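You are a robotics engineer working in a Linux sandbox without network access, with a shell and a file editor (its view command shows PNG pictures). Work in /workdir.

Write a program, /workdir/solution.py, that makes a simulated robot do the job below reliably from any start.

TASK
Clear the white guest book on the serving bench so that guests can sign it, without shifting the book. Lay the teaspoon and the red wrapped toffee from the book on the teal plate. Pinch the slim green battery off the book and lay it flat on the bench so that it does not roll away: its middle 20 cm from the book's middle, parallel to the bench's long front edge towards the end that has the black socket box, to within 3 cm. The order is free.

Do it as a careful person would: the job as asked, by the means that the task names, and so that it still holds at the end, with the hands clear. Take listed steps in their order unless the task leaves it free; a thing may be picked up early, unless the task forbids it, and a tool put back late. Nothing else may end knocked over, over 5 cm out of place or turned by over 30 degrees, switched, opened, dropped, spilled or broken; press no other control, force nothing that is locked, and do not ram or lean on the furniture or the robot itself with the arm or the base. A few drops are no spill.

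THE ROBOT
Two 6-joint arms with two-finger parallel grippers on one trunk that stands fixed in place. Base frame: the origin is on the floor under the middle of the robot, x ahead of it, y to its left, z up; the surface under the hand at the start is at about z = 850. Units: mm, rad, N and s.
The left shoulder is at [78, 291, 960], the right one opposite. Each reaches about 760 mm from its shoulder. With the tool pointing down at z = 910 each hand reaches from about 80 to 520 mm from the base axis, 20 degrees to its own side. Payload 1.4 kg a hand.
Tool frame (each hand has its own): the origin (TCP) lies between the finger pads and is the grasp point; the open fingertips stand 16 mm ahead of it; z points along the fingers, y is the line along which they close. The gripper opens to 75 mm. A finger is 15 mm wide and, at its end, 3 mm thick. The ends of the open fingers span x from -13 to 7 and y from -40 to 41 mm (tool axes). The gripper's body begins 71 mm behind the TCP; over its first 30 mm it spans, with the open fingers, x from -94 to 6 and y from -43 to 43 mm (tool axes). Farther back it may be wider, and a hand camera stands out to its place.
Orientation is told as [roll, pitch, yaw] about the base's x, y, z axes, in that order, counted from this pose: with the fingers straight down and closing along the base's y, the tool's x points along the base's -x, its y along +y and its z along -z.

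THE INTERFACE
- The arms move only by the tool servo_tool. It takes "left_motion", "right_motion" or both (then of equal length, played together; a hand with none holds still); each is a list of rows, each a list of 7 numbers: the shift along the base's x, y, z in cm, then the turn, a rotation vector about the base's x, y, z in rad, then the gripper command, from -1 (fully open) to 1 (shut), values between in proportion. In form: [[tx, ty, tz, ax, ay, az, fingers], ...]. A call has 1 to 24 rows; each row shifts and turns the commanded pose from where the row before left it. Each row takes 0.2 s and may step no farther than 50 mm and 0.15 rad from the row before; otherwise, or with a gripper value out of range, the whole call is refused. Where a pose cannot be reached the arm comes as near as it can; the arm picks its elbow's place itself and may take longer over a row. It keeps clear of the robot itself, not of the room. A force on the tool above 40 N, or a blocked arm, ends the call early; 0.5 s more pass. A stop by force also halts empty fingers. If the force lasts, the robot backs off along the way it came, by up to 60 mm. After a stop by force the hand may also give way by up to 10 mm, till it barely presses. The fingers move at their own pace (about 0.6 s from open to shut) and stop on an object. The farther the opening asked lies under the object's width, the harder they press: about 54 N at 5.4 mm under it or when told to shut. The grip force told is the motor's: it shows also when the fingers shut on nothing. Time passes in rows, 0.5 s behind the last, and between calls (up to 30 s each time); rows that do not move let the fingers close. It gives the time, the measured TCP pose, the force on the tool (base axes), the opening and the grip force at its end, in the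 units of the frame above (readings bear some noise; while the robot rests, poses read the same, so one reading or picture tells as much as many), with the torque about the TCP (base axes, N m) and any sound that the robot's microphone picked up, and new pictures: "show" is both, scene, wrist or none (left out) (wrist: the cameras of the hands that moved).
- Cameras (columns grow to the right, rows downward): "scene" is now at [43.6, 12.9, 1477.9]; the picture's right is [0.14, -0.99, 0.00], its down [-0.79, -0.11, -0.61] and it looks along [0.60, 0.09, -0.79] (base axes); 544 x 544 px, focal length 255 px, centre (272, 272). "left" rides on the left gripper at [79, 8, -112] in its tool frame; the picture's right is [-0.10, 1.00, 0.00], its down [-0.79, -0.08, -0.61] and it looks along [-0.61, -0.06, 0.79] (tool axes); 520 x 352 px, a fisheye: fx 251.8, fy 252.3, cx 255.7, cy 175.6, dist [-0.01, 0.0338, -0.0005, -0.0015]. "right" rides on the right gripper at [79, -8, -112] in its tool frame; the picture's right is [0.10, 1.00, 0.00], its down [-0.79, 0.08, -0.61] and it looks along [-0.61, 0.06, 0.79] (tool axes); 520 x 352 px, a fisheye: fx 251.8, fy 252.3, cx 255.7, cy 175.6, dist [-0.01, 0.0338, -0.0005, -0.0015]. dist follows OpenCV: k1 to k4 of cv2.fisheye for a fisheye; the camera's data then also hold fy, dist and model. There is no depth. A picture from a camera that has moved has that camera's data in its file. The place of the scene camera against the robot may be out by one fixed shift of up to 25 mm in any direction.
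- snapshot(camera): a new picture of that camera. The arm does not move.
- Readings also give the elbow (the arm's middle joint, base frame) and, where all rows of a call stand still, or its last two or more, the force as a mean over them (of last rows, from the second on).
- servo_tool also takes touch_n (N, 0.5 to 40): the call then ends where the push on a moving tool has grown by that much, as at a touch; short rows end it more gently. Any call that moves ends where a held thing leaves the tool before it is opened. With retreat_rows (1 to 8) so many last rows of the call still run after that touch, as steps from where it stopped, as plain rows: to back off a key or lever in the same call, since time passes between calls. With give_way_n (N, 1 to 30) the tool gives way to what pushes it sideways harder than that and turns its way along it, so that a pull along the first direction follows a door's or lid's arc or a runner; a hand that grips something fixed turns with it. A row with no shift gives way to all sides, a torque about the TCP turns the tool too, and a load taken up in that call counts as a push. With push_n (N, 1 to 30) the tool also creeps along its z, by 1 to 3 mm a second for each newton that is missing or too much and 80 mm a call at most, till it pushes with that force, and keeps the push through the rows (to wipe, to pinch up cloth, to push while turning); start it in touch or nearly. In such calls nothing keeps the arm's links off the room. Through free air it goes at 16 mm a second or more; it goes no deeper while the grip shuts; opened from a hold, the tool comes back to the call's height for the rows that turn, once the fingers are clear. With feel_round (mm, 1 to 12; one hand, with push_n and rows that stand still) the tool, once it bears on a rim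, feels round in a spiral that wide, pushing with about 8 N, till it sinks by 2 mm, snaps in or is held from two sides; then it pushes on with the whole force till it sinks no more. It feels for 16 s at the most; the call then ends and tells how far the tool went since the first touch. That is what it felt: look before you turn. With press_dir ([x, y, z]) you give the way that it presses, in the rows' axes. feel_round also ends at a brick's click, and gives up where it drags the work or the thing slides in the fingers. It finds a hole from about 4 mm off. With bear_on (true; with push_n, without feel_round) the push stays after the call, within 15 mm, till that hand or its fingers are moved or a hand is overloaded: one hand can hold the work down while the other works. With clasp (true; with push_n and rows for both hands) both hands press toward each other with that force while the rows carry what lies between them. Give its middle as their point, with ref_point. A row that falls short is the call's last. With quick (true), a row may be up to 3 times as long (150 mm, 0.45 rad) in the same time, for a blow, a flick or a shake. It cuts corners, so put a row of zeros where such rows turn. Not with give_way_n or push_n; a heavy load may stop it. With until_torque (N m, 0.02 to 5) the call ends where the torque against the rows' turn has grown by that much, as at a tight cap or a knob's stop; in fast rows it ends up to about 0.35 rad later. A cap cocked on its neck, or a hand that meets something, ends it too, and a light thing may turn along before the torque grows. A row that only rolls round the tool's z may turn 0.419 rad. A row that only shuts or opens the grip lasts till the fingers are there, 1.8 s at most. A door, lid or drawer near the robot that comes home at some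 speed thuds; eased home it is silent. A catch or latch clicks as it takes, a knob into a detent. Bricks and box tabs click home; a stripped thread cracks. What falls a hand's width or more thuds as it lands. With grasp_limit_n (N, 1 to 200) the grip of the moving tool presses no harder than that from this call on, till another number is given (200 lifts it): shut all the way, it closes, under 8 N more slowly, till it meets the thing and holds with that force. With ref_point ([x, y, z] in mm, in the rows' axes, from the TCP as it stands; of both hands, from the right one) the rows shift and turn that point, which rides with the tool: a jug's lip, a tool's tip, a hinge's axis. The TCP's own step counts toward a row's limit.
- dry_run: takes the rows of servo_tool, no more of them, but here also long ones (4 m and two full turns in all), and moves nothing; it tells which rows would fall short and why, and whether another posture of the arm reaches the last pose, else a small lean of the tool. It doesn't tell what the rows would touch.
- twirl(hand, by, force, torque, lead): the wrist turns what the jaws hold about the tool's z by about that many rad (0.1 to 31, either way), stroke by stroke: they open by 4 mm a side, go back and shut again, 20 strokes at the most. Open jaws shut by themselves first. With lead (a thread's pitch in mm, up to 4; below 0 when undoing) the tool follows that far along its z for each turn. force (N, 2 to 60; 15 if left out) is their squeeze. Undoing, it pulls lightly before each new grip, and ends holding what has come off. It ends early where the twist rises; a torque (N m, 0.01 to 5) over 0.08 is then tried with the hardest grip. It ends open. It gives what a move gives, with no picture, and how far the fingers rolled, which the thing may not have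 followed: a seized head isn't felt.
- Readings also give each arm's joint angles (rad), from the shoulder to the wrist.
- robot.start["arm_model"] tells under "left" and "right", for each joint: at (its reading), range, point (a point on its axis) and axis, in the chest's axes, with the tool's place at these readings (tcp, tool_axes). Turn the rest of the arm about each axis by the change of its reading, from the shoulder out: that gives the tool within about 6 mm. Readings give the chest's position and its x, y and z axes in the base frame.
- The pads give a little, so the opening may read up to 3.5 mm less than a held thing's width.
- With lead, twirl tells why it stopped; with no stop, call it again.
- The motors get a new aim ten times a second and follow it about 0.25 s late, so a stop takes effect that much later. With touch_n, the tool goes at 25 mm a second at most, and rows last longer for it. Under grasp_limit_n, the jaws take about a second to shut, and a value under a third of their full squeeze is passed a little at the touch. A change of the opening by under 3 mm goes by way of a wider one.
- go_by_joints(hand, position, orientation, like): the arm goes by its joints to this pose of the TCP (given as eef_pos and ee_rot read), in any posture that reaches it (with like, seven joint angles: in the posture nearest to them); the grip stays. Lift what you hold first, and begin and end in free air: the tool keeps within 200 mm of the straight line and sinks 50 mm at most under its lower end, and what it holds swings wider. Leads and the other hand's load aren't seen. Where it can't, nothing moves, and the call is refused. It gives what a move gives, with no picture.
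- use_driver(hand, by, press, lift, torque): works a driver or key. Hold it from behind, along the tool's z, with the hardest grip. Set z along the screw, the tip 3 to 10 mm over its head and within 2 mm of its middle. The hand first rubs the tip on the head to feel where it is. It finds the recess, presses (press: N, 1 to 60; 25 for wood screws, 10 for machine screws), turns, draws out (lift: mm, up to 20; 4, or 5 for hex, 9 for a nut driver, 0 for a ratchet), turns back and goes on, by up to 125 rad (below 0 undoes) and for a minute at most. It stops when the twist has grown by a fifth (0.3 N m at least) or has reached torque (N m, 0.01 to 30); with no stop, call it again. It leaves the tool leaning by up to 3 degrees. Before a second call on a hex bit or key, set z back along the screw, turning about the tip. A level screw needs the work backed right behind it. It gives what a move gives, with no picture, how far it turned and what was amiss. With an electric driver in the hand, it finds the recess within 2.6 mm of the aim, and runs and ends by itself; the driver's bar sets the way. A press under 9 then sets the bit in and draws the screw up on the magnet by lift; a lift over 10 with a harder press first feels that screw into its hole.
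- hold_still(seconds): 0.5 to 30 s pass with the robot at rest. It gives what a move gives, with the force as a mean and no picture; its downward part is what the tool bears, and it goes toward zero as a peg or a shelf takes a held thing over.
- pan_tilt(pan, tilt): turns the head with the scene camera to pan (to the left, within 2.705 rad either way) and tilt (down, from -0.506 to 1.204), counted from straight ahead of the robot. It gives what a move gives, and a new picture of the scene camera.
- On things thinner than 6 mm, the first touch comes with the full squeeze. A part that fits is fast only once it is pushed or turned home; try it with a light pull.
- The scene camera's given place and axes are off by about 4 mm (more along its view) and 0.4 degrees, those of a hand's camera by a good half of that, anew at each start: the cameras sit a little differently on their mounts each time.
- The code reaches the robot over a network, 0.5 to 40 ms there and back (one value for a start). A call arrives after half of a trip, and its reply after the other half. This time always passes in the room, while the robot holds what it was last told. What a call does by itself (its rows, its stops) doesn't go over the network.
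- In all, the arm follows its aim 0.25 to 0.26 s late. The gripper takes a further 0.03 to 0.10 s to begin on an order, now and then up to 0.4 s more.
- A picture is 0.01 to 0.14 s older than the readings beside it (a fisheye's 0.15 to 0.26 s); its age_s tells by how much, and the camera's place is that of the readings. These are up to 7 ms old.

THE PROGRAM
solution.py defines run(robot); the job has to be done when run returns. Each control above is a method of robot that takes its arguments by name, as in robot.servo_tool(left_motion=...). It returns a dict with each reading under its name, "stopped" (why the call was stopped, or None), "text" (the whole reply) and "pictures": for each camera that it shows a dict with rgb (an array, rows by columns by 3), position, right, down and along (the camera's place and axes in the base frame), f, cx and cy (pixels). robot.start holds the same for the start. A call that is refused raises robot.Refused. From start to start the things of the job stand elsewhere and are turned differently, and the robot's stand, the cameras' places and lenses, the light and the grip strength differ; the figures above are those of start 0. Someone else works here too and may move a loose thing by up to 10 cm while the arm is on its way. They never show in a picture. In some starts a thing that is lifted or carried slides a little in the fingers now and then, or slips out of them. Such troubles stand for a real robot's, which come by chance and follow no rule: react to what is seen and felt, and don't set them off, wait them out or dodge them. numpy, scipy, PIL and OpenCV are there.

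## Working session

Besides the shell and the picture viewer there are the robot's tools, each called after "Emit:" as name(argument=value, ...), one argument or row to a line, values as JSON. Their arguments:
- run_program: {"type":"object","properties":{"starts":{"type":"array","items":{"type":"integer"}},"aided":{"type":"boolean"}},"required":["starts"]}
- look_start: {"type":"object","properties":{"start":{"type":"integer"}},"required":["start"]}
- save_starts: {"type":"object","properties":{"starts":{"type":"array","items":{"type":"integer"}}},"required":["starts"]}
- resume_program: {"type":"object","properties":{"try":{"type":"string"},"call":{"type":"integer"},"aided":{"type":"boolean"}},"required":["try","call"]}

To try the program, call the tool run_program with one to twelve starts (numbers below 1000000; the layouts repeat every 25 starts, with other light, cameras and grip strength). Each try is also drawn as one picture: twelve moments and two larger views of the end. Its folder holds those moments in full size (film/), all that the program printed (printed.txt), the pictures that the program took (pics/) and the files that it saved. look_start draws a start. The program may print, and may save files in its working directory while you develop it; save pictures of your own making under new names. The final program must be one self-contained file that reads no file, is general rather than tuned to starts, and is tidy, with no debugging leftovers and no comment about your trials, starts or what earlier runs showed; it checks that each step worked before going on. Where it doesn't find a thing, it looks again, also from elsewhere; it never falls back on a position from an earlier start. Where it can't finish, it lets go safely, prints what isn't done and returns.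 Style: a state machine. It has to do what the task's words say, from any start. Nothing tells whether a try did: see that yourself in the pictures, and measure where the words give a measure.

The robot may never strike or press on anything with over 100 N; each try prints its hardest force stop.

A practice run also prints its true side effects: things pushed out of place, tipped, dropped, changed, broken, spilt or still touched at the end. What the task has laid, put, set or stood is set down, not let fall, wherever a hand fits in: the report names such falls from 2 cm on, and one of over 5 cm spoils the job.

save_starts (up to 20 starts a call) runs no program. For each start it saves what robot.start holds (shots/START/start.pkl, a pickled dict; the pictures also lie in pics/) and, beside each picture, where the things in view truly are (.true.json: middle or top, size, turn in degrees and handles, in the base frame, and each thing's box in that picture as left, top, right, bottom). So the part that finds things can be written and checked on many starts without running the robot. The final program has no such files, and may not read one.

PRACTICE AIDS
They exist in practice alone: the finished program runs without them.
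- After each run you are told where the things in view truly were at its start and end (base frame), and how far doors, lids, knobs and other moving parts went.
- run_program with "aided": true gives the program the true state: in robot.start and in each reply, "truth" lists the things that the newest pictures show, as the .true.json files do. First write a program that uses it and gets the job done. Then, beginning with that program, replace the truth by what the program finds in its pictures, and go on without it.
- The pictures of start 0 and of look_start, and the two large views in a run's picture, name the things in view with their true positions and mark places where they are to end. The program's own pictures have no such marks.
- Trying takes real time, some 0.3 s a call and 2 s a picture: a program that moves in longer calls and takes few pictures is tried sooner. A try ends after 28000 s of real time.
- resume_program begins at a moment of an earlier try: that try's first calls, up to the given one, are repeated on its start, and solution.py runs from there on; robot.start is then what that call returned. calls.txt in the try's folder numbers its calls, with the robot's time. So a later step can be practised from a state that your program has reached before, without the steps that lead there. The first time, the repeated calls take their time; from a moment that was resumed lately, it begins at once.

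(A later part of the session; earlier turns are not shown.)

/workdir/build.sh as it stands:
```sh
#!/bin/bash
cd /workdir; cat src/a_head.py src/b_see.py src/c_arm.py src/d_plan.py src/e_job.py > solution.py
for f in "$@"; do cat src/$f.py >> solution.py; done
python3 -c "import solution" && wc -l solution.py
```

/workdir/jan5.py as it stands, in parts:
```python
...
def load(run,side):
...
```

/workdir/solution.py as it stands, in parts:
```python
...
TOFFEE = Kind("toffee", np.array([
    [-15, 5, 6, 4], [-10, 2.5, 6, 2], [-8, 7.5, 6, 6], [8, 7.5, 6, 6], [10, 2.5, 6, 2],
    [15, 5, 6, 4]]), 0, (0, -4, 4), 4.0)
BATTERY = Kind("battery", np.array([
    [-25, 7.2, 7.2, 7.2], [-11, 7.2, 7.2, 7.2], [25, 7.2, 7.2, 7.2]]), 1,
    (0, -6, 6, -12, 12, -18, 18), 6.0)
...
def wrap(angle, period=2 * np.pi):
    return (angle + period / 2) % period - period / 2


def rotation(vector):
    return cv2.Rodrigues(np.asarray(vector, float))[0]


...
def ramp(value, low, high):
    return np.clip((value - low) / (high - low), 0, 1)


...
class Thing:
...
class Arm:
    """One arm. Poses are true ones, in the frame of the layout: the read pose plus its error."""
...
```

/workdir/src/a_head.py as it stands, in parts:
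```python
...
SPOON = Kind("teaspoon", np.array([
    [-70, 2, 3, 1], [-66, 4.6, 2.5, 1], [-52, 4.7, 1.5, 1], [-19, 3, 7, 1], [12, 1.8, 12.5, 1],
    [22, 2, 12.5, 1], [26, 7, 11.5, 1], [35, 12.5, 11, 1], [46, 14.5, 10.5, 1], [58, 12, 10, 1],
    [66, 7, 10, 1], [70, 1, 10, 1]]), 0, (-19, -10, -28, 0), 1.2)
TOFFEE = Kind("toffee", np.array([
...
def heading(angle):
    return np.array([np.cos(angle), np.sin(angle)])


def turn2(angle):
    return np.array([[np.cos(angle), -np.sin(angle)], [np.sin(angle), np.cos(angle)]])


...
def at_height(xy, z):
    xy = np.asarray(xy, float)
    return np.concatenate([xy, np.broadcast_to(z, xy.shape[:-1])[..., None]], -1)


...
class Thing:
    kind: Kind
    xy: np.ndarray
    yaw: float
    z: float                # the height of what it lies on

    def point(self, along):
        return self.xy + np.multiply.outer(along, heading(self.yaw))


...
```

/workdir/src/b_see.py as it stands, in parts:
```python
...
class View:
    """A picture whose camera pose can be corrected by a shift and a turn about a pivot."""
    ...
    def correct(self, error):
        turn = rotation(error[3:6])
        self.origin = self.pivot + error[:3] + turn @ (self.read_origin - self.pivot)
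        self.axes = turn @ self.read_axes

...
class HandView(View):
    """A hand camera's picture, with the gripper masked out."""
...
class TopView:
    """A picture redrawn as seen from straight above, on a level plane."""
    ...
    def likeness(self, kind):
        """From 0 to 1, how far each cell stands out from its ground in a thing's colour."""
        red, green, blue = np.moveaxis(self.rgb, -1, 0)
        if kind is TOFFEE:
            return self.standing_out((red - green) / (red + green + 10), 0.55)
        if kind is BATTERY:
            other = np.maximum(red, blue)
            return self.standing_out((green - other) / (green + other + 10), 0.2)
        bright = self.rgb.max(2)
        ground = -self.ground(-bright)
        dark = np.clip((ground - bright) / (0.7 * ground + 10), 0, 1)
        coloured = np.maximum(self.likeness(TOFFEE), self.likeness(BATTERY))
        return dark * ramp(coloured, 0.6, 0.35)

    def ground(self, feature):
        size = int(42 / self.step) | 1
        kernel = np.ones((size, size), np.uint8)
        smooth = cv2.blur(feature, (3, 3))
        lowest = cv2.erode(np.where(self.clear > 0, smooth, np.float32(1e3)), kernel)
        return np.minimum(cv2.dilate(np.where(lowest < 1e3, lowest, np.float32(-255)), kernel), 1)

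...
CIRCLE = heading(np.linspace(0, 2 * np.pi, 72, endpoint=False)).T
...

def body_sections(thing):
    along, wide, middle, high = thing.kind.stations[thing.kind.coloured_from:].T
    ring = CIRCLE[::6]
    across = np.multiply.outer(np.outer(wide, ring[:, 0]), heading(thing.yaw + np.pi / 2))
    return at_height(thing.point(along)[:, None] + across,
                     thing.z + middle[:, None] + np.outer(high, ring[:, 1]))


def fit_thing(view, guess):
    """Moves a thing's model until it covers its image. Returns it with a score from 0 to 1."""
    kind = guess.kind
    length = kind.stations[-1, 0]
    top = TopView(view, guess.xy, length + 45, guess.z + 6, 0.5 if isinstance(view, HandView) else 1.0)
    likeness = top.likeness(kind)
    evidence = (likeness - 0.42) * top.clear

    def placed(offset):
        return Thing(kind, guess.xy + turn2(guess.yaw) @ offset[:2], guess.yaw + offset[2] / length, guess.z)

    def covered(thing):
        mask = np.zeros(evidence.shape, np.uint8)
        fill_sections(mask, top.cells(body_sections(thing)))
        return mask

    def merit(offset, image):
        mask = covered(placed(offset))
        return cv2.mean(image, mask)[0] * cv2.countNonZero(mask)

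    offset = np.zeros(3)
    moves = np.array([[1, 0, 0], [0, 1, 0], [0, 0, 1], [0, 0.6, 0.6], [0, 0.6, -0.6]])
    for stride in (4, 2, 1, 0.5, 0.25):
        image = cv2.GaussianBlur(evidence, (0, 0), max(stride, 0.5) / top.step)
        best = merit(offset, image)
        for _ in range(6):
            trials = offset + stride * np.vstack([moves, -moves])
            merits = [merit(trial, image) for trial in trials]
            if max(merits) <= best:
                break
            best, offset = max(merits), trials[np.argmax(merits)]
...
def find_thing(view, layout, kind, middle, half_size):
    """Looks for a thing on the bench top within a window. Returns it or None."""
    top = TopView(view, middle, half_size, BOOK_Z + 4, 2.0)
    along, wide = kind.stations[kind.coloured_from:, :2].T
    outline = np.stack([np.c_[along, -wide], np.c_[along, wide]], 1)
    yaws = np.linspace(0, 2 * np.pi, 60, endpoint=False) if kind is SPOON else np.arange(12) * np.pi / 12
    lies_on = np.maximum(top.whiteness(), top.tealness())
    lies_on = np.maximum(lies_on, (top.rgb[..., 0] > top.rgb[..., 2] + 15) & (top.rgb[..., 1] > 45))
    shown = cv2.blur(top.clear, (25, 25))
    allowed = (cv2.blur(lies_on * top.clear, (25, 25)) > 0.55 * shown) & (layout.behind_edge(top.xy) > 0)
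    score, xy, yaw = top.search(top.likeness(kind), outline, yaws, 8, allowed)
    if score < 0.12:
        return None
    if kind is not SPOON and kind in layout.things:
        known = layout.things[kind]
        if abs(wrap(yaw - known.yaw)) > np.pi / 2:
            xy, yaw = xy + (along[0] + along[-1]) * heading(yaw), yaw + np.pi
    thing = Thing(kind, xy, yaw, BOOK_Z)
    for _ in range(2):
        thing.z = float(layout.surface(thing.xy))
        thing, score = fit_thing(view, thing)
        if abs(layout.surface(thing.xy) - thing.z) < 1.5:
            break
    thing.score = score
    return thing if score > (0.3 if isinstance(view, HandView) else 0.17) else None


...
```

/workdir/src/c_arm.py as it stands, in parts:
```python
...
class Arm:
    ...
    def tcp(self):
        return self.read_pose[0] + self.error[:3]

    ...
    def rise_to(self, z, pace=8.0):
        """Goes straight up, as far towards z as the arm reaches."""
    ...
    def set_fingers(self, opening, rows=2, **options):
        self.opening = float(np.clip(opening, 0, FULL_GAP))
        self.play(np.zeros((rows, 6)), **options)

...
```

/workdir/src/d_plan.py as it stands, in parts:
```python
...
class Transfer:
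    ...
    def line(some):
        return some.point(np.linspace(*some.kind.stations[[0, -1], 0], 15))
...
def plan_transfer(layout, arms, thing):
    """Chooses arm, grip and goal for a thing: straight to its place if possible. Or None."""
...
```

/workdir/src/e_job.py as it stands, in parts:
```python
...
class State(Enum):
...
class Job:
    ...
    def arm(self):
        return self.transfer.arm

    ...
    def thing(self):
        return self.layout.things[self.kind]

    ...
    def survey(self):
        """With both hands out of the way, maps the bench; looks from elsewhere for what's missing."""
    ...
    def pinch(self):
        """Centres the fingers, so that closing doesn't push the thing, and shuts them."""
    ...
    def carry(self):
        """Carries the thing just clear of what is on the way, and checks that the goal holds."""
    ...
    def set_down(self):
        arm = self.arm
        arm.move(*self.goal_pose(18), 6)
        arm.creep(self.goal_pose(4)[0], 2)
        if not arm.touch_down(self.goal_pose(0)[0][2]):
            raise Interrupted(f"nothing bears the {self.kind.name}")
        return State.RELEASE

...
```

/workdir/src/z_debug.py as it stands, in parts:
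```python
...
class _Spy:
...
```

```bash
cd /workdir; f=$(ls -d runs/*|tail -1)/printed.txt; grep "^##\|touch\|!!" $f | cut -c1-150; sed -n '8,50p' $f | sed 's/sight bat.*| tea/sight tea/; s/| tof.*mount/mount/' | cut -c1-170
```

```text
## ---- along 46 roll 0 [518.0, 143.0, 868.0] 0.0 tilt 0 gap 51.0 bat 0
## pinched [519.0, 143.0, 868.0] 0.0 tilt 0 gap 27.5 bat 13
## lifted [520.0, 142.0, 888.0] 0.0 tilt 0 gap 27.5 bat 13
## rolled [517.0, 143.0, 879.0] 0.0 tilt 1 gap 27.5 bat 13
## low [519.0, 143.0, 872.0] 0.0 tilt 0 gap 27.5 bat 13
      touch True z-expected 0.7 [20.5, 11.1, 9.4, 4.4, 1.8, 0.5, 0.3, 0.4, 0.7]
## down [520.0, 143.0, 868.0] 0.0 tilt 0 gap 27.5 bat 13
## open [520.0, 143.0, 868.0] 0.0 tilt 0 gap 32.3 bat 13
## off [520.0, 143.0, 868.0] 0.0 tilt 0 gap 47.8 bat 13
## ---- along 46 roll 0 [520.0, 143.0, 868.0] 0.0 tilt 0 gap 50.6 bat 13
## pinched [520.0, 142.0, 868.0] -1.0 tilt 1 gap 27.6 bat 13
## lifted [518.0, 142.0, 881.0] -1.0 tilt 1 gap 27.6 bat 13
## rolled [520.0, 142.0, 883.0] -1.0 tilt 1 gap 27.6 bat 13
## low [519.0, 142.0, 871.0] -1.0 tilt 1 gap 27.6 bat 13
      touch True z-expected 3.1 [0.0, 13.2, 15.3, 10.5, 3.8, 1.1, 1.2, 1.1, 3.1]
## down [520.0, 142.0, 871.0] -1.0 tilt 1 gap 27.6 bat 13
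## open [520.0, 142.0, 868.0] -1.0 tilt 0 gap 32.6 bat 13
## off [520.0, 142.0, 868.0] -1.0 tilt 0 gap 47.6 bat 13
## ---- along 46 roll 3 [520.0, 142.0, 868.0] -1.0 tilt 0 gap 50.7 bat 13
## pinched [520.0, 141.0, 868.0] -1.0 tilt 0 gap 27.4 bat 13
## lifted [519.0, 141.0, 882.0] -1.0 tilt 0 gap 27.4 bat 13
## rolled [522.0, 142.0, 884.0] -1.0 tilt 3 gap 27.4 bat 13
## low [518.0, 142.0, 873.0] -2.0 tilt 3 gap 27.4 bat 13
      touch True z-expected 0.6 [14.2, 15.9, 13.5, 3.7, 2.8, 0.8, 0.4, 0.3, 0.6]
## down [519.0, 141.0, 869.0] -2.0 tilt 3 gap 27.4 bat 13
## open [519.0, 142.0, 868.0] -2.0 tilt 0 gap 32.5 bat 13
## off [519.0, 141.0, 868.0] -2.0 tilt 0 gap 47.6 bat 10
## ---- along 46 roll -3 [519.0, 141.0, 868.0] -2.0 tilt 0 gap 50.5 bat 10
## pinched [519.0, 141.0, 868.0] -2.0 tilt 0 gap 27.5 bat 10
## lifted [519.0, 141.0, 882.0] -2.0 tilt 0 gap 27.5 bat 10
## rolled [516.0, 137.0, 881.0] -2.0 tilt 3 gap 27.5 bat 10
## low [519.0, 140.0, 872.0] -2.0 tilt 4 gap 27.5 bat 10
      touch True z-expected 0.0 [4.4, 3.7, 2.4, 2.0, 1.2, 0.0, -0.2, -0.2, 0.0]
## down [520.0, 139.0, 868.0] -2.0 tilt 4 gap 27.5 bat 10
## open [521.0, 139.0, 868.0] -2.0 tilt 1 gap 32.9 bat 13
## off [521.0, 140.0, 868.0] -2.0 tilt 5 gap 47.6 bat 21
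## ---- along -19 roll 0 [521.0, 140.0, 868.0] -2.0 tilt 5 gap 27.5 bat 21
## pinched [522.0, 140.0, 868.0] -2.0 tilt 4 gap 6.3 bat 21
## lifted [520.0, 141.0, 878.0] -2.0 tilt 4 gap 6.3 bat 21
## rolled [520.0, 141.0, 880.0] -2.0 tilt 4 gap 6.3 bat 21
## low [520.0, 141.0, 873.0] -2.0 tilt 4 gap 6.3 bat 21
      touch True z-expected 2.3 [13.1, 12.6, 4.9, 4.8, 5.1, 3.0, 2.9, 2.4, 2.3]
## down [520.0, 140.0, 870.0] -2.0 tilt 4 gap 6.3 bat 21
## open [520.0, 140.0, 868.0] -2.0 tilt 5 gap 11.2 bat 21
## off [520.0, 140.0, 868.0] -2.0 tilt 5 gap 26.1 bat 21
## ---- along -19 roll 0 [520.0, 140.0, 868.0] -2.0 tilt 5 gap 28.1 bat 21
## pinched [521.0, 141.0, 868.0] -2.0 tilt 5 gap 6.4 bat 21
## lifted [521.0, 140.0, 881.0] -3.0 tilt 5 gap 6.4 bat 21
## rolled [521.0, 140.0, 883.0] -3.0 tilt 5 gap 6.4 bat 21
## low [519.0, 141.0, 871.0] -2.0 tilt 5 gap 6.4 bat 21
      touch True z-expected 0.2 [7.1, 6.5, 2.8, 2.3, 1.7, 0.4, 0.0, -0.4, 0.2]
## down [521.0, 140.0, 868.0] -2.0 tilt 4 gap 6.4 bat 21
## open [521.0, 140.0, 868.0] -2.0 tilt 5 gap 11.6 bat 21
## off [521.0, 140.0, 868.0] -2.0 tilt 5 gap 26.3 bat 21
## ---- along -35 roll 0 [521.0, 140.0, 868.0] -2.0 tilt 5 gap 29.3 bat 21
## pinched [521.0, 140.0, 868.0] -2.0 tilt 5 gap 7.2 bat 21
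## lifted [521.0, 140.0, 883.0] -2.0 tilt 5 gap 7.2 bat 21
## rolled [521.0, 140.0, 883.0] -2.0 tilt 5 gap 7.2 bat 21
## low [522.0, 140.0, 871.0] -2.0 tilt 5 gap 7.2 bat 21
      touch True z-expected 0.0 [11.8, 7.8, 3.3, 2.2, 1.0, -0.3, -0.4, -0.4, 0.0]
## down [524.0, 139.0, 869.0] -2.0 tilt 5 gap 7.2 bat 21
## open [524.0, 139.0, 868.0] -2.0 tilt 5 gap 11.9 bat 21
## off [524.0, 139.0, 868.0] -2.0 tilt 5 gap 27.2 bat 21
## ---- along 10 roll 0 [524.0, 139.0, 868.0] -2.0 tilt 5 gap 25.6 bat 21
## pinched [524.0, 140.0, 868.0] -3.0 tilt 0 gap 4.7 bat 21
## lifted [524.0, 140.0, 880.0] -3.0 tilt 1 gap 4.7 bat 21
## rolled [525.0, 139.0, 880.0] -3.0 tilt 0 gap 4.7 bat 21
## low [523.0, 140.0, 872.0] -3.0 tilt 0 gap 4.7 bat 21
      touch True z-expected 2.3 [12.4, 12.2, 6.8, 4.3, 3.9, 2.1, 2.1, 2.2, 2.3]
## down [522.0, 140.0, 870.0] -3.0 tilt 1 gap 4.7 bat 21
## open [522.0, 140.0, 868.0] -3.0 tilt 0 gap 9.2 bat 21
## off [522.0, 140.0, 868.0] -3.0 tilt 0 gap 24.5 bat 21
[9.2 #5] APPROACH
      move [501.0, 155.0, 955.0] err [-2.4, -0.8, 0.7] [0.0, 0.1, 0.1] elbow 1.27
      move [558.0, 136.0, 920.0] err [-0.1, -0.5, 1.6] [-0.1, -0.2, -0.1] elbow 0.91
    align [-1.0, -8.5, 2.4] [1.7, -0.8, -1.0] plate [1.7, 236.4] 53 30
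    sight tea [518.3, 143.0] -0.4 z861 s0.64 (true [518.0, 143.0, 868.0] 0 tilt 0) mount [[-2.5, 1.5, 1.2]] 1
    plan teaspoon left along 46 aside 0 yaw 0.0 open 51.0 tilt [25.0, 25.0] goal [518.7, 303.0] -0.4 cost 2.7
[17.9 #8] STRADDLE
      move [559.0, 136.0, 904.0] err [-0.8, 0.6, -3.3] [0.3, 0.4, -0.0] elbow 0.99
    align [-0.5, -8.3, 1.9] [1.8, -0.9, -1.0] plate [1.8, 236.3] 48 32
    sight tea [518.5, 143.5] -0.5 z861 s0.60 (true [518.0, 143.0, 868.0] 0 tilt 0) mount [[-2.6, 1.4, 1.4]] 2
        shift [0.4, -0.3, -6.0] [559.3, 137.5, 893.8]
        shift [0.1, -0.5, -6.0] [559.2, 137.0, 888.9]
        shift [0.2, -0.1, -4.6] [560.5, 136.4, 886.4]
        shift [-0.6, 0.3, -2.9] [559.8, 136.8, 881.9]
      creep True err [0.3, 0.0, 0.0]
    align [-0.5, -8.0, 2.5] [1.8, -0.8, -1.0] plate [2.5, 236.5] 42 32
    sight tea [518.5, 143.5] -0.0 z861 s0.56 (true [518.0, 143.0, 868.0] 0 tilt 0) mount [[-2.6, 1.5, 1.4]] 3
## ---- along 46 roll 0 [518.0, 143.0, 868.0] 0.0 tilt 0 gap 51.0 bat 0
[25.2 #15] PINCH
      fingers 0.0 gap 27.5 21.1 [560.2, 136.6, 880.0]
## pinched [519.0, 143.0, 868.0] 0.0 tilt 0 gap 27.5 bat 13
      move [560.0, 137.0, 894.0] err [0.7, -0.9, 6.5] [0.0, -0.1, -0.1] elbow 0.99
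## lifted [520.0, 142.0, 888.0] 0.0 tilt 0 gap 27.5 bat 13
      move [560.0, 137.0, 894.0] err [-1.5, 0.4, -2.9] [-0.0, 0.4, 0.1] elbow 1.02
## rolled [517.0, 143.0, 879.0] 0.0 tilt 1 gap 27.5 bat 13
        shift [1.0, -0.3, -5.3] [560.7, 136.9, 889.4]
        shift [-0.3, -0.2, -4.2] [560.5, 136.9, 884.4]
      creep True err [0.3, 0.3, 1.4]
## low [519.0, 143.0, 872.0] 0.0 tilt 0 gap 27.5 bat 13
        shift [-0.0, -0.0, -2.0] [559.7, 137.2, 881.8]
        shift [-0.0, -0.0, -2.0] [560.6, 137.4, 880.5]
        shift [-0.0, -0.0, -2.0] [560.5, 137.2, 880.3]
        shift [-0.0, -0.0, -2.0] [561.2, 137.0, 880.4]
        shift [0.0, 0.0, 4.6] [561.1, 137.0, 880.7]
      touch True z-expected 0.7 [20.5, 11.1, 9.4, 4.4, 1.8, 0.5, 0.3, 0.4, 0.7]
## down [520.0, 143.0, 868.0] 0.0 tilt 0 gap 27.5 bat 13
      fingers 32.5 gap 32.3 0.1 [560.8, 136.2, 880.9]
## open [520.0, 143.0, 868.0] 0.0 tilt 0 gap 32.3 bat 13
      fingers 47.5 gap 47.8 0.1 [561.0, 136.2, 881.9]
      move [561.0, 136.0, 915.0] err [0.9, 0.2, 2.7] [-0.2, -0.4, 0.0] elbow 0.94
## off [520.0, 143.0, 868.0] 0.0 tilt 0 gap 47.8 bat 13
[41.1 #28] APPROACH
      move [559.0, 137.0, 920.0] err [0.1, -0.2, -0.5] [0.3, -0.2, -0.1] elbow 0.93
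```

```bash
cd /workdir; cat > src/x_spoon.py <<'E'


def run(robot):
    spy=_Spy(robot); job=Job(spy); line=[]
    def T(tag):
        t=spy.truth['teaspoon']; line.append(f"{tag} {t['tilt']}")
        if tag in('start','off'): line.append(str([int(v) for v in np.array(t['centre'])-np.r_[spy.truth['side plate']['centre'][:2],0]]))
    try:
        job.survey(); job.kind=SPOON
        for along,off,dx,dy in TRIALS:
            object.__setattr__(SPOON,'pinches',(along,))
            job.transfer=plan_transfer(job.layout,job.arms,job.thing); arm=job.arm
            st=State.APPROACH
            while st is not State.PINCH: st=getattr(job,st.name.lower())()
            line[:]=[f'## along {along} off {off} dx {dx} dy {dy}:']; T('start')
            real=job.sight
            def sight():
                o=real(); job.thing.xy=job.thing.xy+[0,off]; return o
            job.thing.xy=job.thing.xy+[0,off]; job.sight=sight
            job.pinch(); job.sight=real; T(f'gap {arm.gap} pinched')
            job.transfer.goal.xy=job.layout.plate+[dx,dy]; job.transfer.goal.yaw=0
            job.carry(); T('carried'); job.set_down(); T('down')
            w=arm.gap; arm.set_fingers(w+5,5); T('open'); arm.set_fingers(w+20,3); arm.rise_to(arm.tcp[2]+35); T('off')
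            job.held_at=None; job.layout.things[SPOON]=job.transfer.goal
            print(' '.join(line))
    finally: _pk.dump(dict(start=robot.start,log=_LOG,ev=_EV),open('log.pkl','wb'))
TRIALS=[(10,1.5,8,0),(10,-1.5,8,10),(10,0,8,-10),(10,0,0,0),(10,0,-6,0),(10,0,14,0),(46,2,8,0),(46,-2,8,0),(3,1.5,8,0),(16,-1.5,8,0),(10,3,8,0),(10,-3,8,0)]
E
./build.sh z_debug x_spoon
```

```text
1211 solution.py
```

Emit:
run_program(
  starts=[0],
  aided=true,
)

```text
start 0: the program crashed; ended at 64 s after 48 calls; force stops 0; side effects: none; picture: runs/012_start0/film.png
truly, at the start (base frame, mm): teaspoon middle [518.0, 143.0, 868.0], turned 0.0 degrees; side plate middle [518.0, 309.0, 860.0], turned 172.0 degrees; wrapped toffee middle [518.0, 88.0, 867.0], turned 0.0 degrees; aa battery middle [518.0, 13.0, 868.0], turned 0.0 degrees; serving bench left end top [510.0, 50.0, 850.0], turned 0.0 degrees; tea bag middle [675.0, -390.0, 853.0]; guest book middle [518.0, 73.0, 855.0], turned 0.0 degrees; tea bag middle [665.0, -465.0, 853.0]; top serving bench drawer middle [657.0, -250.0, 660.0], slid to 0.0 (shut 0.0, open 638.0); mug middle [730.0, -540.0, 897.0], turned -110.0 degrees; milk jug middle [830.0, -380.0, 900.0], turned -100.0 degrees
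truly, at the end (base frame, mm): teaspoon middle [527.0, 311.0, 864.0], turned -2.0 degrees; side plate middle [518.0, 309.0, 860.0], turned 172.0 degrees; wrapped toffee middle [518.0, 88.0, 867.0], turned 0.0 degrees; aa battery middle [518.0, 11.0, 868.0], turned 0.0 degrees; serving bench left end top [510.0, 50.0, 850.0], turned 0.0 degrees; guest book middle [518.0, 73.0, 855.0], turned 0.0 degrees; kitchen scale middle [760.0, 395.0, 859.0], turned -90.0 degrees; white lantern door middle [802.0, 220.0, 942.0], turned to 0.0 degrees (shut 0.0, open 120.0); battery candle middle [850.0, 220.0, 897.0], turned 0.0 degrees; white lantern middle [850.0, 220.0, 977.0], turned -90.0 degrees; white lantern carry ring middle [850.0, 220.0, 1112.0], turned to 0.0 degrees (shut 0.0, open 95.0); tea bag middle [665.0, -465.0, 853.0]; tea bag middle [675.0, -390.0, 853.0]; washing-up bowl middle [875.0, 55.0, 880.0], turned 0.0 degrees
truly, parts that move: top serving bench drawer slides from 0 (shut) to 638 (open) mm: 0 at the start, 0 to 0 on the way, 0 at the end; kitchen scale tare button slides from 0 (shut) to 2 (open) mm: -0 at the start, -0 to -0 on the way, -0 at the end; white lantern door turns from 0 (shut) to 120 (open) degrees: 0 at the start, 0 to 0 on the way, 0 at the end; white lantern carry ring turns from 0 (shut) to 95 (open) degrees: 0 at the start, 0 to 0 on the way, 0 at the end
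861 s0.75 (true [518.0, 11.0, 868.0] 0 tilt 13) | tea [529.6, 309.4] -2.4 z856 s0.44 (true [527.0, 311.0, 864.0] -2 tilt 0) | tof [517.5, 88.3] 179.3 z861 s0.82 (true [518.0, 88.0, 867.0] 0 tilt 0) mount [[-2.6, 1.5, 1.4]] 5
    plan teaspoon left along 10 aside 0 yaw 0.0 open 25.8 tilt [25.0, 25.0] goal [519.9, 301.0] -2.4 cost 0.2
[54.0 #40] STRADDLE
      move [535.0, 303.0, 899.0] err [1.2, 1.1, 0.2] [0.3, -0.5, 0.1] elbow 1.39
    align [1.0, -9.4, 1.5] [2.3, -0.9, -0.0] plate [3.1, 234.3] 44 46
    sight bat [519.6, 13.6] -4.5 z861 s0.75 (true [518.0, 11.0, 868.0] 0 tilt 13) | tea [529.9, 308.8] -2.3 z856 s0.45 (true [527.0, 311.0, 864.0] -2 tilt 0) | tof [517.5, 88.3] 179.3 z861 s0.82 (true [518.0, 88.0, 867.0] 0 tilt 0) mount [[-2.6, 1.5, 1.3]] 6
        shift [-0.8, -0.6, -6.0] [534.3, 303.3, 892.0]
        shift [0.4, -0.8, -6.0] [535.4, 302.9, 886.6]
        shift [-0.3, -0.6, -6.0] [536.2, 302.6, 881.0]
        shift [-0.8, -0.4, -2.6] [534.6, 302.2, 877.8]
      creep True err [-0.3, 0.2, 0.9]
    align [1.3, -8.9, 1.4] [2.2, -0.7, 0.4] plate [3.0, 234.3] 41 44
    sight bat [519.6, 13.6] -4.5 z861 s0.75 (true [518.0, 11.0, 868.0] 0 tilt 13) | tea [650.0, 387.8] 94.0 z850 s0.30 (true [527.0, 311.0, 864.0] -2 tilt 0) | tof [517.5, 88.3] 179.3 z861 s0.82 (true [518.0, 88.0, 867.0] 0 tilt 0) mount [[-2.7, 1.5, 1.4]] 7
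      move [535.0, 303.0, 909.0] err [1.3, -1.1, -0.1] [-0.3, 0.0, -0.1] elbow 1.36
[63.5 #48] APPROACH
Traceback (most recent call last):
  File "solution.py", line 1198, in run
    while st is not State.PINCH: st=getattr(job,st.name.lower())()
                                    ~~~~~~~~~~~~~~~~~~~~~~~~~~~~^^
  File "solution.py", line 1144, in g
    out=f(self,*a,**k); after(self,out,*a,**k); return out
  File "solution.py", line 1158, in g
    print(f'[{self.robot.t:.1f} #{self.robot.n}] {name}'); return f(self)
                                                                  ~^^^^^^
  File "solution.py", line 1012, in approach
    arm.move(tcp, tool, 14)
    ~~~~~~~~^^^^^^^^^^^^^^^
  File "solution.py", line 1144, in g
    out=f(self,*a,**k); after(self,out,*a,**k); return out
  File "solution.py", line 650, in move
    raise Interrupted("the pose is out of reach")
<run_path>.Interrupted: the pose is out of reach
```

```bash
cd /workdir; f=$(ls -d runs/*|tail -1)/printed.txt; grep "^##\|touch\|!!" $f | cut -c1-190
```

```text
      touch True z-expected -1.9 [6.9, 4.5, 2.8, -0.1, -0.5, -1.8, -2.1, -2.2, -1.9]
## along 10 off 1.5 dx 8 dy 0: start 0 [0, -166, 868] gap 4.6 pinched 7 carried 8 down 8 open 7 off 0 [9, 2, 864]
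```

```bash
cd /workdir; python3 - <<'E'
s=open('src/b_see.py').read()
s=s.replace('''        coloured = np.maximum(self.likeness(TOFFEE), self.likeness(BATTERY))
        return dark * ramp(coloured, 0.6, 0.35)
''','''        greyness = (red - green) / (red + green + 10)
        on_teal = self.ground(greyness)
        grey = ramp(on_teal, -0.15, -0.25) * np.clip((on_teal - greyness) / (0.75 * on_teal - 1e-3), 0, 1)
        coloured = np.maximum(ramp(greyness, 0.1, 0.5) * self.likeness(TOFFEE), self.likeness(BATTERY))
        return np.maximum(dark, grey) * ramp(coloured, 0.6, 0.35)
''')
s=s.replace("score > (0.3 if isinstance(view, HandView) else 0.17)","score > (0.38 if isinstance(view, HandView) else 0.17)")
open('src/b_see.py','w').write(s)
E
./build.sh; cat > t_fit.py <<'E'
"""t_fit run [n..]: refit things from truth-ish guesses in logged hand views; show likeness"""
import sys,pickle,numpy as np,cv2
import solution as S
run=sys.argv[1]; d=pickle.load(open(f'runs/{run}/log.pkl','rb'))
class R: start=d['start']
K={'teaspoon':S.SPOON,'wrapped toffee':S.TOFFEE,'aa battery':S.BATTERY}
name=[k for k in K if sys.argv[2] in k][0]; kind=K[name]
def hv(e):
    rep=d['log'][e['n']-1][2]; side=list(rep['pictures'])[0]
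    if side=='scene':
        v=S.View(rep['pictures'][side])
    else:
        a=S.Arm(R,side); a.reply=rep; tcp,tool=a.read_pose; st=e['state']; Q=S.rotation(st[3:6])
        v=S.HandView(rep['pictures'][side],tcp,tool,a.gap,(Q@tool).T@(e['origin']-tcp-st[:3]),(Q@tool).T@e['axes'])
    v.correct(e['state']); return v,rep
want=list(map(int,sys.argv[3:])); tiles=[]; T={}
for e in d['ev']:
    for _,_,r in d['log'][:e['n']]: T.update({t['name']:t for t in r.get('truth',[])})
    if want and e['n'] not in want: continue
    v,rep=hv(e); t=T[name]; sh=e['state'][6:8]-T['guest book']['centre'][:2]
    if t['centre'][2]>872: continue
    z=861 if t['centre'][2]>866 else 856 if t['centre'][2]>860 else 850
    g=S.Thing(kind,np.array(t['centre'][:2])+sh,np.radians(t['yaw']),z); th,sc=S.fit_thing(v,g)
    print(e['n'],list(rep['pictures']),z,(th.xy-g.xy).round(1),round(np.degrees(S.wrap(th.yaw-g.yaw)),1),round(float(sc),2))
    if want:
        top=S.TopView(v,g.xy,100,z+6,.5); tiles.append(np.vstack([top.rgb*(.5+.5*top.clear[...,None]),np.repeat(255*top.likeness(kind)[...,None],3,2)]))
if tiles: cv2.imwrite('pics/ov.png',np.hstack(tiles).astype(np.uint8)[...,::-1])
E
python3 t_fit.py 012_start0 tea; python3 t_fit.py 012_start0 tea 40 42 47
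```

```text
1125 solution.py
5 ['scene'] 861 [-1.5 -0.8] -0.1 0.66
8 ['left'] 861 [-0.8  0.2] -0.2 0.67
10 ['left'] 861 [-0.5  0.3] -0.0 0.64
16 ['left'] 861 [-0.2  0.2] -0.3 0.55
18 ['left'] 861 [-0.5  0.2] -0.2 0.55
20 ['left'] 861 [-0.5  0.2] -0.1 0.54
40 ['left'] 856 [ 1.9 -2.6] 0.6 0.64
42 ['left'] 856 [ 2.4 -2.5] 0.8 0.66
47 ['left'] 856 [ 1.7 -2.8] 0.7 0.66
40 ['left'] 856 [ 1.9 -2.6] 0.6 0.64
42 ['left'] 856 [ 2.4 -2.5] 0.8 0.66
47 ['left'] 856 [ 1.7 -2.8] 0.7 0.66
```

View /workdir/pics/ov.png

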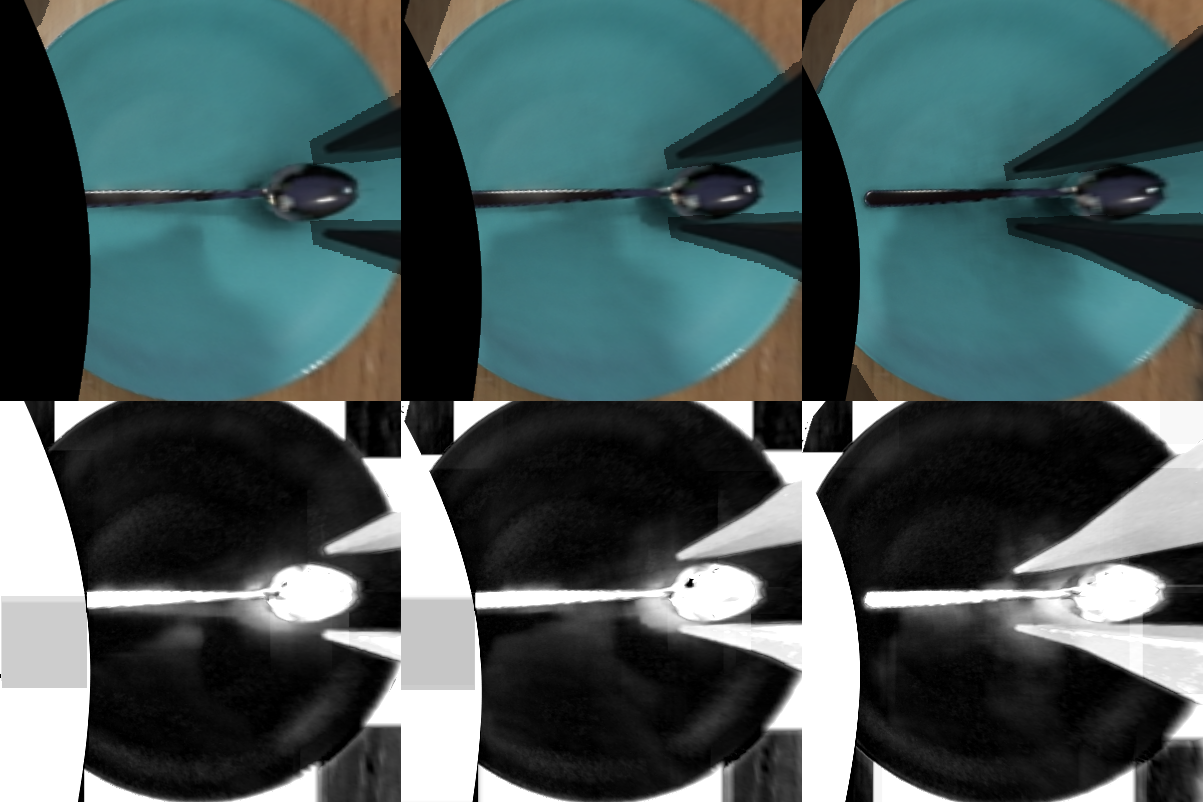

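```bash
cd /workdir; ./build.sh z_debug x_spoon
```

```text
1214 solution.py
```

Emit:
run_program(
  starts=[0],
  aided=true,
)

```text
start 0: the program crashed; ended at 247 s after 224 calls; force stops 0; side effects: none; picture: runs/013_start0/film.png
truly, at the start (base frame, mm): teaspoon middle [518.0, 143.0, 868.0], turned 0.0 degrees; side plate middle [518.0, 309.0, 860.0], turned 172.0 degrees; wrapped toffee middle [518.0, 88.0, 867.0], turned 0.0 degrees; aa battery middle [518.0, 13.0, 868.0], turned 0.0 degrees; serving bench left end top [510.0, 50.0, 850.0], turned 0.0 degrees; tea bag middle [675.0, -390.0, 853.0]; guest book middle [518.0, 73.0, 855.0], turned 0.0 degrees; tea bag middle [665.0, -465.0, 853.0]; top serving bench drawer middle [657.0, -250.0, 660.0], slid to 0.0 (shut 0.0, open 638.0); mug middle [730.0, -540.0, 897.0], turned -110.0 degrees; milk jug middle [830.0, -380.0, 900.0], turned -100.0 degrees
truly, at the end (base frame, mm): teaspoon middle [536.0, 310.0, 865.0], turned 0.0 degrees; side plate middle [518.0, 309.0, 860.0], turned 172.0 degrees; wrapped toffee middle [518.0, 88.0, 867.0], turned 0.0 degrees; aa battery middle [518.0, 11.0, 868.0], turned 0.0 degrees; serving bench left end top [510.0, 50.0, 850.0], turned 0.0 degrees; kitchen scale tare button middle [674.0, 340.0, 869.0], slid to -0.0 (shut 0.0, open 2.0); kitchen scale middle [760.0, 395.0, 859.0], turned -90.0 degrees; white lantern door middle [802.0, 220.0, 942.0], turned to 0.0 degrees (shut 0.0, open 120.0); guest book middle [518.0, 73.0, 855.0], turned 0.0 degrees; battery candle middle [850.0, 220.0, 897.0], turned 0.0 degrees; white lantern middle [850.0, 220.0, 977.0], turned -90.0 degrees; white lantern carry ring middle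 [850.0, 220.0, 1112.0], turned to 0.0 degrees (shut 0.0, open 95.0); washing-up bowl middle [875.0, 55.0, 880.0], turned 0.0 degrees; tea bag middle [665.0, -465.0, 853.0]; tea bag middle [675.0, -390.0, 853.0]; snake plant middle [1000.0, 385.0, 1100.0], turned 0.0 degrees
truly, parts that move: top serving bench drawer slides from 0 (shut) to 638 (open) mm: 0 at the start, 0 to 0 on the way, 0 at the end; kitchen scale tare button slides from 0 (shut) to 2 (open) mm: -0 at the start, -0 to -0 on the way, -0 at the end; white lantern door turns from 0 (shut) to 120 (open) degrees: 0 at the start, 0 to 0 on the way, 0 at the end; white lantern carry ring turns from 0 (shut) to 95 (open) degrees: 0 at the start, 0 to 0 on the way, 0 at the end; left serving bench door turns from 0 (shut) to 108 (open) degrees: 0 at the start, 0 to 0 on the way, 0 at the end
 0.2, -0.2] elbow 1.47
      move [541.0, 300.0, 902.0] err [-1.6, 1.0, 0.1] [-0.1, 0.3, 0.4] elbow 1.37
    align [1.5, -10.9, 1.0] [2.1, -0.9, -0.5] plate [3.5, 234.7] 44 46
[233.1 #209] SET_DOWN
      move [540.0, 300.0, 894.0] err [0.9, 0.4, 1.2] [0.0, -0.3, -0.2] elbow 1.37
        shift [-0.6, -0.2, -6.0] [539.6, 300.7, 887.5]
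        shift [0.3, -0.2, -5.0] [540.2, 300.8, 883.0]
        shift [-0.1, -0.3, -2.1] [539.9, 300.7, 880.5]
      creep True err [-0.2, 0.4, 0.7]
        shift [-0.0, -0.0, -2.0] [540.5, 300.9, 878.9]
        shift [-0.0, -0.0, -2.0] [540.7, 301.0, 878.0]
        shift [-0.0, -0.0, -2.0] [540.4, 300.8, 877.1]
        shift [-0.0, -0.0, -2.0] [540.5, 300.8, 877.0]
        shift [-0.0, -0.0, -2.0] [540.6, 300.8, 876.9]
        shift [0.0, 0.0, 6.4] [540.6, 300.8, 877.3]
      touch True z-expected 1.5 [11.7, 7.2, 4.7, 3.1, 2.2, 1.3, 1.2, 1.1, 1.5]
      fingers 9.8 gap 9.4 0.1 [540.6, 300.8, 877.2]
      fingers 24.8 gap 24.6 0.0 [540.5, 300.9, 877.1]
      move [540.0, 301.0, 912.0] err [3.3, 0.1, -2.9] [0.0, -0.3, -0.1] elbow 1.32
## along 10 off 0 dx 14 dy 0: start 0 [-2, 0, 863] gap 4.8 pinched 2 carried 2 down 3 open 2 off 2 [18, 1, 865]
[245.5 #222] APPROACH
      move [576.0, 301.0, 917.0] err [0.6, -0.2, -1.0] [-0.2, -0.3, -0.0] elbow 1.03
    align [0.4, -10.4, 1.2] [2.5, -1.0, -0.1] plate [2.9, 234.5] 33 38
    sight bat [520.4, 13.1] -5.6 z861 s0.76 (true [518.0, 11.0, 868.0] 0 tilt 13) | tea [541.0, 307.0] 0.0 z856 s0.68 (true [536.0, 310.0, 865.0] 0 tilt 2) | tof [517.5, 88.4] -1.7 z861 s0.81 (true [518.0, 88.0, 867.0] 0 tilt 0) mount [[-2.3, 1.5, 0.8]] 36
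Traceback (most recent call last):
  File "solution.py", line 1201, in run
    while st is not State.PINCH: st=getattr(job,st.name.lower())()
                                    ~~~~~~~~~~~~~~~~~~~~~~~~~~~~^^
  File "solution.py", line 1147, in g
    out=f(self,*a,**k); after(self,out,*a,**k); return out
  File "solution.py", line 1161, in g
    print(f'[{self.robot.t:.1f} #{self.robot.n}] {name}'); return f(self)
                                                                  ~^^^^^^
  File "solution.py", line 1019, in approach
    raise Interrupted(f"the {self.kind.name} needs another plan")
<run_path>.Interrupted: the teaspoon needs another plan
```

```bash
cd /workdir; f=$(ls -d runs/*|tail -1)/printed.txt; grep "^##\|touch\|!!" $f | cut -c1-190
```

```text
      touch True z-expected -0.6 [17.5, 11.2, 7.0, 4.8, 0.9, -0.7, -0.6, -0.8, -0.6]
## along 10 off 1.5 dx 8 dy 0: start 0 [0, -166, 868] gap 4.6 pinched 9 carried 10 down 10 open 11 off 11 [9, 2, 864]
      touch True z-expected 2.3 [26.7, 16.9, 12.9, 7.8, 4.9, 2.3, 2.1, 2.0, 2.3]
## along 10 off -1.5 dx 8 dy 10: start 11 [9, 2, 864] gap 4.7 pinched 7 carried 7 down 7 open 5 off 5 [8, 12, 863]
      touch True z-expected -3.7 [5.3, 1.9, -0.3, -1.7, -2.3, -3.8, -4.0, -4.1, -3.7]
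## along 10 off 0 dx 8 dy -10: start 5 [8, 12, 863] gap 4.8 pinched 1 carried 1 down 1 open 1 off 1 [12, -10, 864]
      touch True z-expected -1.6 [5.3, 3.6, 2.5, 0.1, -0.2, -1.6, -1.8, -2.0, -1.6]
## along 10 off 0 dx 0 dy 0: start 1 [12, -10, 864] gap 4.5 pinched 2 carried 2 down 2 open 0 off 0 [3, 2, 863]
      touch True z-expected -2.9 [7.9, 5.0, 2.6, 0.9, -0.4, -2.6, -2.9, -3.1, -2.9]
## along 10 off 0 dx -6 dy 0: start 0 [3, 2, 863] gap 4.9 pinched 2 carried 2 down 1 open 0 off 0 [-2, 0, 863]
      touch True z-expected 1.5 [11.7, 7.2, 4.7, 3.1, 2.2, 1.3, 1.2, 1.1, 1.5]
## along 10 off 0 dx 14 dy 0: start 0 [-2, 0, 863] gap 4.8 pinched 2 carried 2 down 3 open 2 off 2 [18, 1, 865]
```

```bash
cd /workdir; python3 - <<'E'
s=open('src/a_head.py').read()
s=s.replace('''    z: float                # the height of what it lies on
''','''    z: float                # the height of what it lies on
    roll: float = 0.0       # how far it has rolled to its left from lying flat at xy
''')
s=s.replace("(-19, -10, -28, 0), 1.2)","(10, 4, -2, -10, -19, -28), 1.2)")
open('src/a_head.py','w').write(s)
s=open('src/b_see.py').read()
a=s.index("def body_sections"); b=s.index("def fit_thing")
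s=s[:a]+'''def body_sections(thing):
    along, wide, middle, high = thing.kind.stations[thing.kind.coloured_from:].T
    ring = CIRCLE[::6] * np.c_[wide, high][:, None] + np.c_[0 * middle, middle][:, None]
    across, height = np.moveaxis(ring @ turn2(thing.roll), -1, 0)
    return at_height(thing.point(along)[:, None] + np.multiply.outer(across, heading(thing.yaw + np.pi / 2)),
                     thing.z + height)


'''+s[b:]
s=s.replace('''        return Thing(kind, guess.xy + turn2(guess.yaw) @ offset[:2], guess.yaw + offset[2] / length, guess.z)
''','''        return Thing(kind, guess.xy + turn2(guess.yaw) @ offset[:2], guess.yaw + offset[2] / length,
                     guess.z, guess.roll + offset[3] / 10)
''')
s=s.replace('''    offset = np.zeros(3)
    moves = np.array([[1, 0, 0], [0, 1, 0], [0, 0, 1], [0, 0.6, 0.6], [0, 0.6, -0.6]])
''','''    offset = np.zeros(4)
    moves = np.array([[1, 0, 0, 0], [0, 1, 0, 0], [0, 0, 1, 0], [0, 0.6, 0.6, 0], [0, 0.6, -0.6, 0],
                      [0, -0.64, -0.62, 1]])[:6 if kind is SPOON and isinstance(view, HandView) else 5]
''')
open('src/b_see.py','w').write(s)
s=open('t_fit.py').read()
s=s.replace("round(float(sc),2))","round(float(sc),2),'roll',round(np.degrees(th.roll),1),'true',t['tilt'])")
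open('t_fit.py','w').write(s)
E
./build.sh; python3 t_fit.py 013_start0 tea; python3 t_fit.py 011_start0 tea | awk 'NR%3==0';python3 t_fit.py 007_start0 tea | tail -14
```

```text
1128 solution.py
5 ['scene'] 861 [-0.5 -0.6] -0.1 0.68 roll 0.0 true 0
8 ['left'] 861 [-1.  -0.3] -0.4 0.68 roll 4.3 true 0
10 ['left'] 861 [-0.5  0.1] -0.2 0.66 roll 1.4 true 0
15 ['left'] 861 [-0.5 -0. ] -0.3 0.56 roll 2.9 true 0
17 ['left'] 861 [-0.5 -0. ] -0.2 0.57 roll 2.9 true 0
19 ['left'] 861 [-0.5  0.1] -0.1 0.55 roll 2.9 true 0
21 ['left'] 861 [ 0. -0.] -0.2 0.56 roll 5.7 true 0
23 ['left'] 861 [-0.2 -0. ] -0.0 0.55 roll 5.7 true 0
25 ['left'] 861 [ 0.  -0.2] 0.1 0.54 roll 5.7 true 0
27 ['left'] 861 [ 0.  -0.2] 0.1 0.56 roll 5.7 true 0
29 ['left'] 861 [-0.5 -0.2] 0.1 0.56 roll 5.7 true 0
31 ['left'] 861 [-0.5 -0.2] 0.1 0.56 roll 5.7 true 0
33 ['left'] 861 [-0.5  0.1] -0.0 0.56 roll 2.9 true 0
35 ['left'] 861 [-0.5 -0. ] -0.2 0.55 roll 5.7 true 0
53 ['left'] 856 [-1.1 -2.7] 1.3 0.64 roll 8.6 true 11
55 ['left'] 856 [ 1.1 -3.1] 0.6 0.65 roll 8.6 true 11
62 ['left'] 856 [ 0.9 -3.5] 0.9 0.63 roll 12.9 true 11
64 ['left'] 856 [ 0.9 -3.7] 0.8 0.62 roll 14.3 true 11
66 ['left'] 856 [ 0.9 -3.2] 0.9 0.62 roll 11.5 true 11
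68 ['left'] 856 [ 0.9 -3.2] 0.9 0.62 roll 11.5 true 11
70 ['left'] 856 [ 0.9 -3.8] 0.7 0.61 roll 14.3 true 11
72 ['left'] 856 [ 0.9 -3.4] 0.9 0.62 roll 11.5 true 11
89 ['left'] 856 [ 1.5 -2.7] 0.9 0.64 roll 2.9 true 5
91 ['left'] 856 [ 2.2 -2.4] 0.9 0.66 roll -1.4 true 5
96 ['left'] 856 [ 1.8 -1.8] 1.0 0.65 roll -2.9 true 5
117 ['left'] 856 [ 2.2 -2.3] -0.3 0.64 roll 1.4 true 1
119 ['left'] 856 [ 2.5 -2.9] -0.3 0.67 roll 2.9 true 1
125 ['left'] 856 [ 3.5 -2.6] -0.1 0.63 roll 0.0 true 1
150 ['left'] 856 [ 0.5 -3. ] 0.1 0.66 roll 5.7 true 0
152 ['left'] 856 [ 1. -3.] 0.1 0.67 roll 4.3 true 0
158 ['left'] 856 [ 0.8 -2.7] 0.1 0.65 roll 2.9 true 0
178 ['left'] 856 [ 0.5 -2.6] 0.4 0.67 roll 5.7 true 0
180 ['left'] 856 [ 1.4 -3.1] 0.2 0.68 roll 5.7 true 0
185 ['left'] 856 [ 1.2 -3.1] 0.6 0.64 roll 5.7 true 0
187 ['left'] 856 [ 1.7 -3.4] 0.2 0.64 roll 5.7 true 0
189 ['left'] 856 [ 1.7 -3.1] 0.4 0.65 roll 5.7 true 0
191 ['left'] 856 [ 2.5 -2.6] 0.6 0.65 roll 1.4 true 0
193 ['left'] 856 [ 1.4 -2.9] 0.4 0.64 roll 2.9 true 0
195 ['left'] 856 [ 2.2 -2.4] 0.3 0.63 roll 0.0 true 0
197 ['left'] 856 [ 1.7 -2.9] 0.4 0.63 roll 2.9 true 0
199 ['left'] 856 [ 2.2 -2.4] 0.7 0.63 roll 0.0 true 0
201 ['left'] 856 [ 2.5 -2.6] 0.6 0.63 roll 1.4 true 0
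203 ['left'] 856 [ 2.2 -2.4] 0.3 0.63 roll 0.0 true 0
205 ['left'] 856 [ 2.7 -2.4] 0.3 0.62 roll 0.0 true 0
224 ['left'] 856 [ 5. -3.] 0.2 0.68 roll 0.0 true 2
10 ['left'] 861 [0.8 0.3] -0.2 0.6 roll 0.0 true 0
32 ['left'] 861 [0.  0.3] -0.0 0.59 roll 0.0 true 0
54 ['left'] 861 [ 1.2 -0.3] -0.0 0.59 roll 1.4 true 0
63 ['left'] 861 [ 0.7 -0.3] 0.2 0.55 roll 0.0 true 0
69 ['left'] 861 [ 0.5 -0.3] 0.0 0.54 roll 0.0 true 0
88 ['left'] 861 [ 0.7 -0.2] 0.5 0.57 roll 1.4 true 0
99 ['left'] 861 [0.5 0.4] -0.1 0.53 roll 0.0 true 0
122 ['left'] 861 [-0.2  0.9] -0.4 0.6 roll -2.9 true 5
146 ['left'] 861 [0.3 1.1] -0.7 0.62 roll -2.9 true 5
157 ['left'] 861 [0.3 0.9] -0.5 0.5 roll 0.0 true 5
163 ['left'] 861 [0.5 0.8] -0.4 0.49 roll 0.0 true 5
169 ['left'] 861 [-0.7  0.7] -0.5 0.52 roll 0.0 true 5
191 ['left'] 861 [0.  0.3] -1.0 0.61 roll -2.9 true 5
216 ['left'] 861 [-0.2  0.7] -0.9 0.6 roll -2.9 true 5
226 ['left'] 861 [0.  0.6] -0.8 0.49 roll 0.0 true 5
79 ['right'] 861 [-5.8 -1.1] -1.3 0.47 roll -14.3 true 0
84 ['right'] 861 [-13.2  -3.4] -2.8 0.43 roll -11.5 true 0
88 ['scene'] 861 [-1.5 -0.6] -0.0 0.65 roll 0.0 true 0
91 ['left'] 861 [-11.6   3.2] 1.0 0.59 roll 0.0 true 0
93 ['left'] 861 [-1.   0.2] -0.0 0.59 roll 2.9 true 0
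95 ['left'] 861 [-0.9  0.3] 0.1 0.63 roll 1.4 true 0
97 ['left'] 861 [-0.5 -0.1] 0.2 0.57 roll 5.7 true 0
101 ['left'] 861 [0.1 0.3] 0.4 0.5 roll 2.9 true 0
125 ['scene'] 856 [-0.8 -2.9] -2.0 0.54 roll 0.0 true 18
128 ['left'] 856 [ 2.2 11.1] -13.8 0.65 roll -32.9 true 18
130 ['left'] 856 [ 1.3 10.6] -13.3 0.64 roll -31.5 true 18
133 ['left'] 856 [-2.2  4.3] -7.1 0.59 roll -31.5 true 18
137 ['left'] 856 [-4.1  0. ] 0.0 0.57 roll 0.0 true 18
152 ['scene'] 856 [-1.  -2.3] -1.7 0.55 roll 0.0 true 18
```

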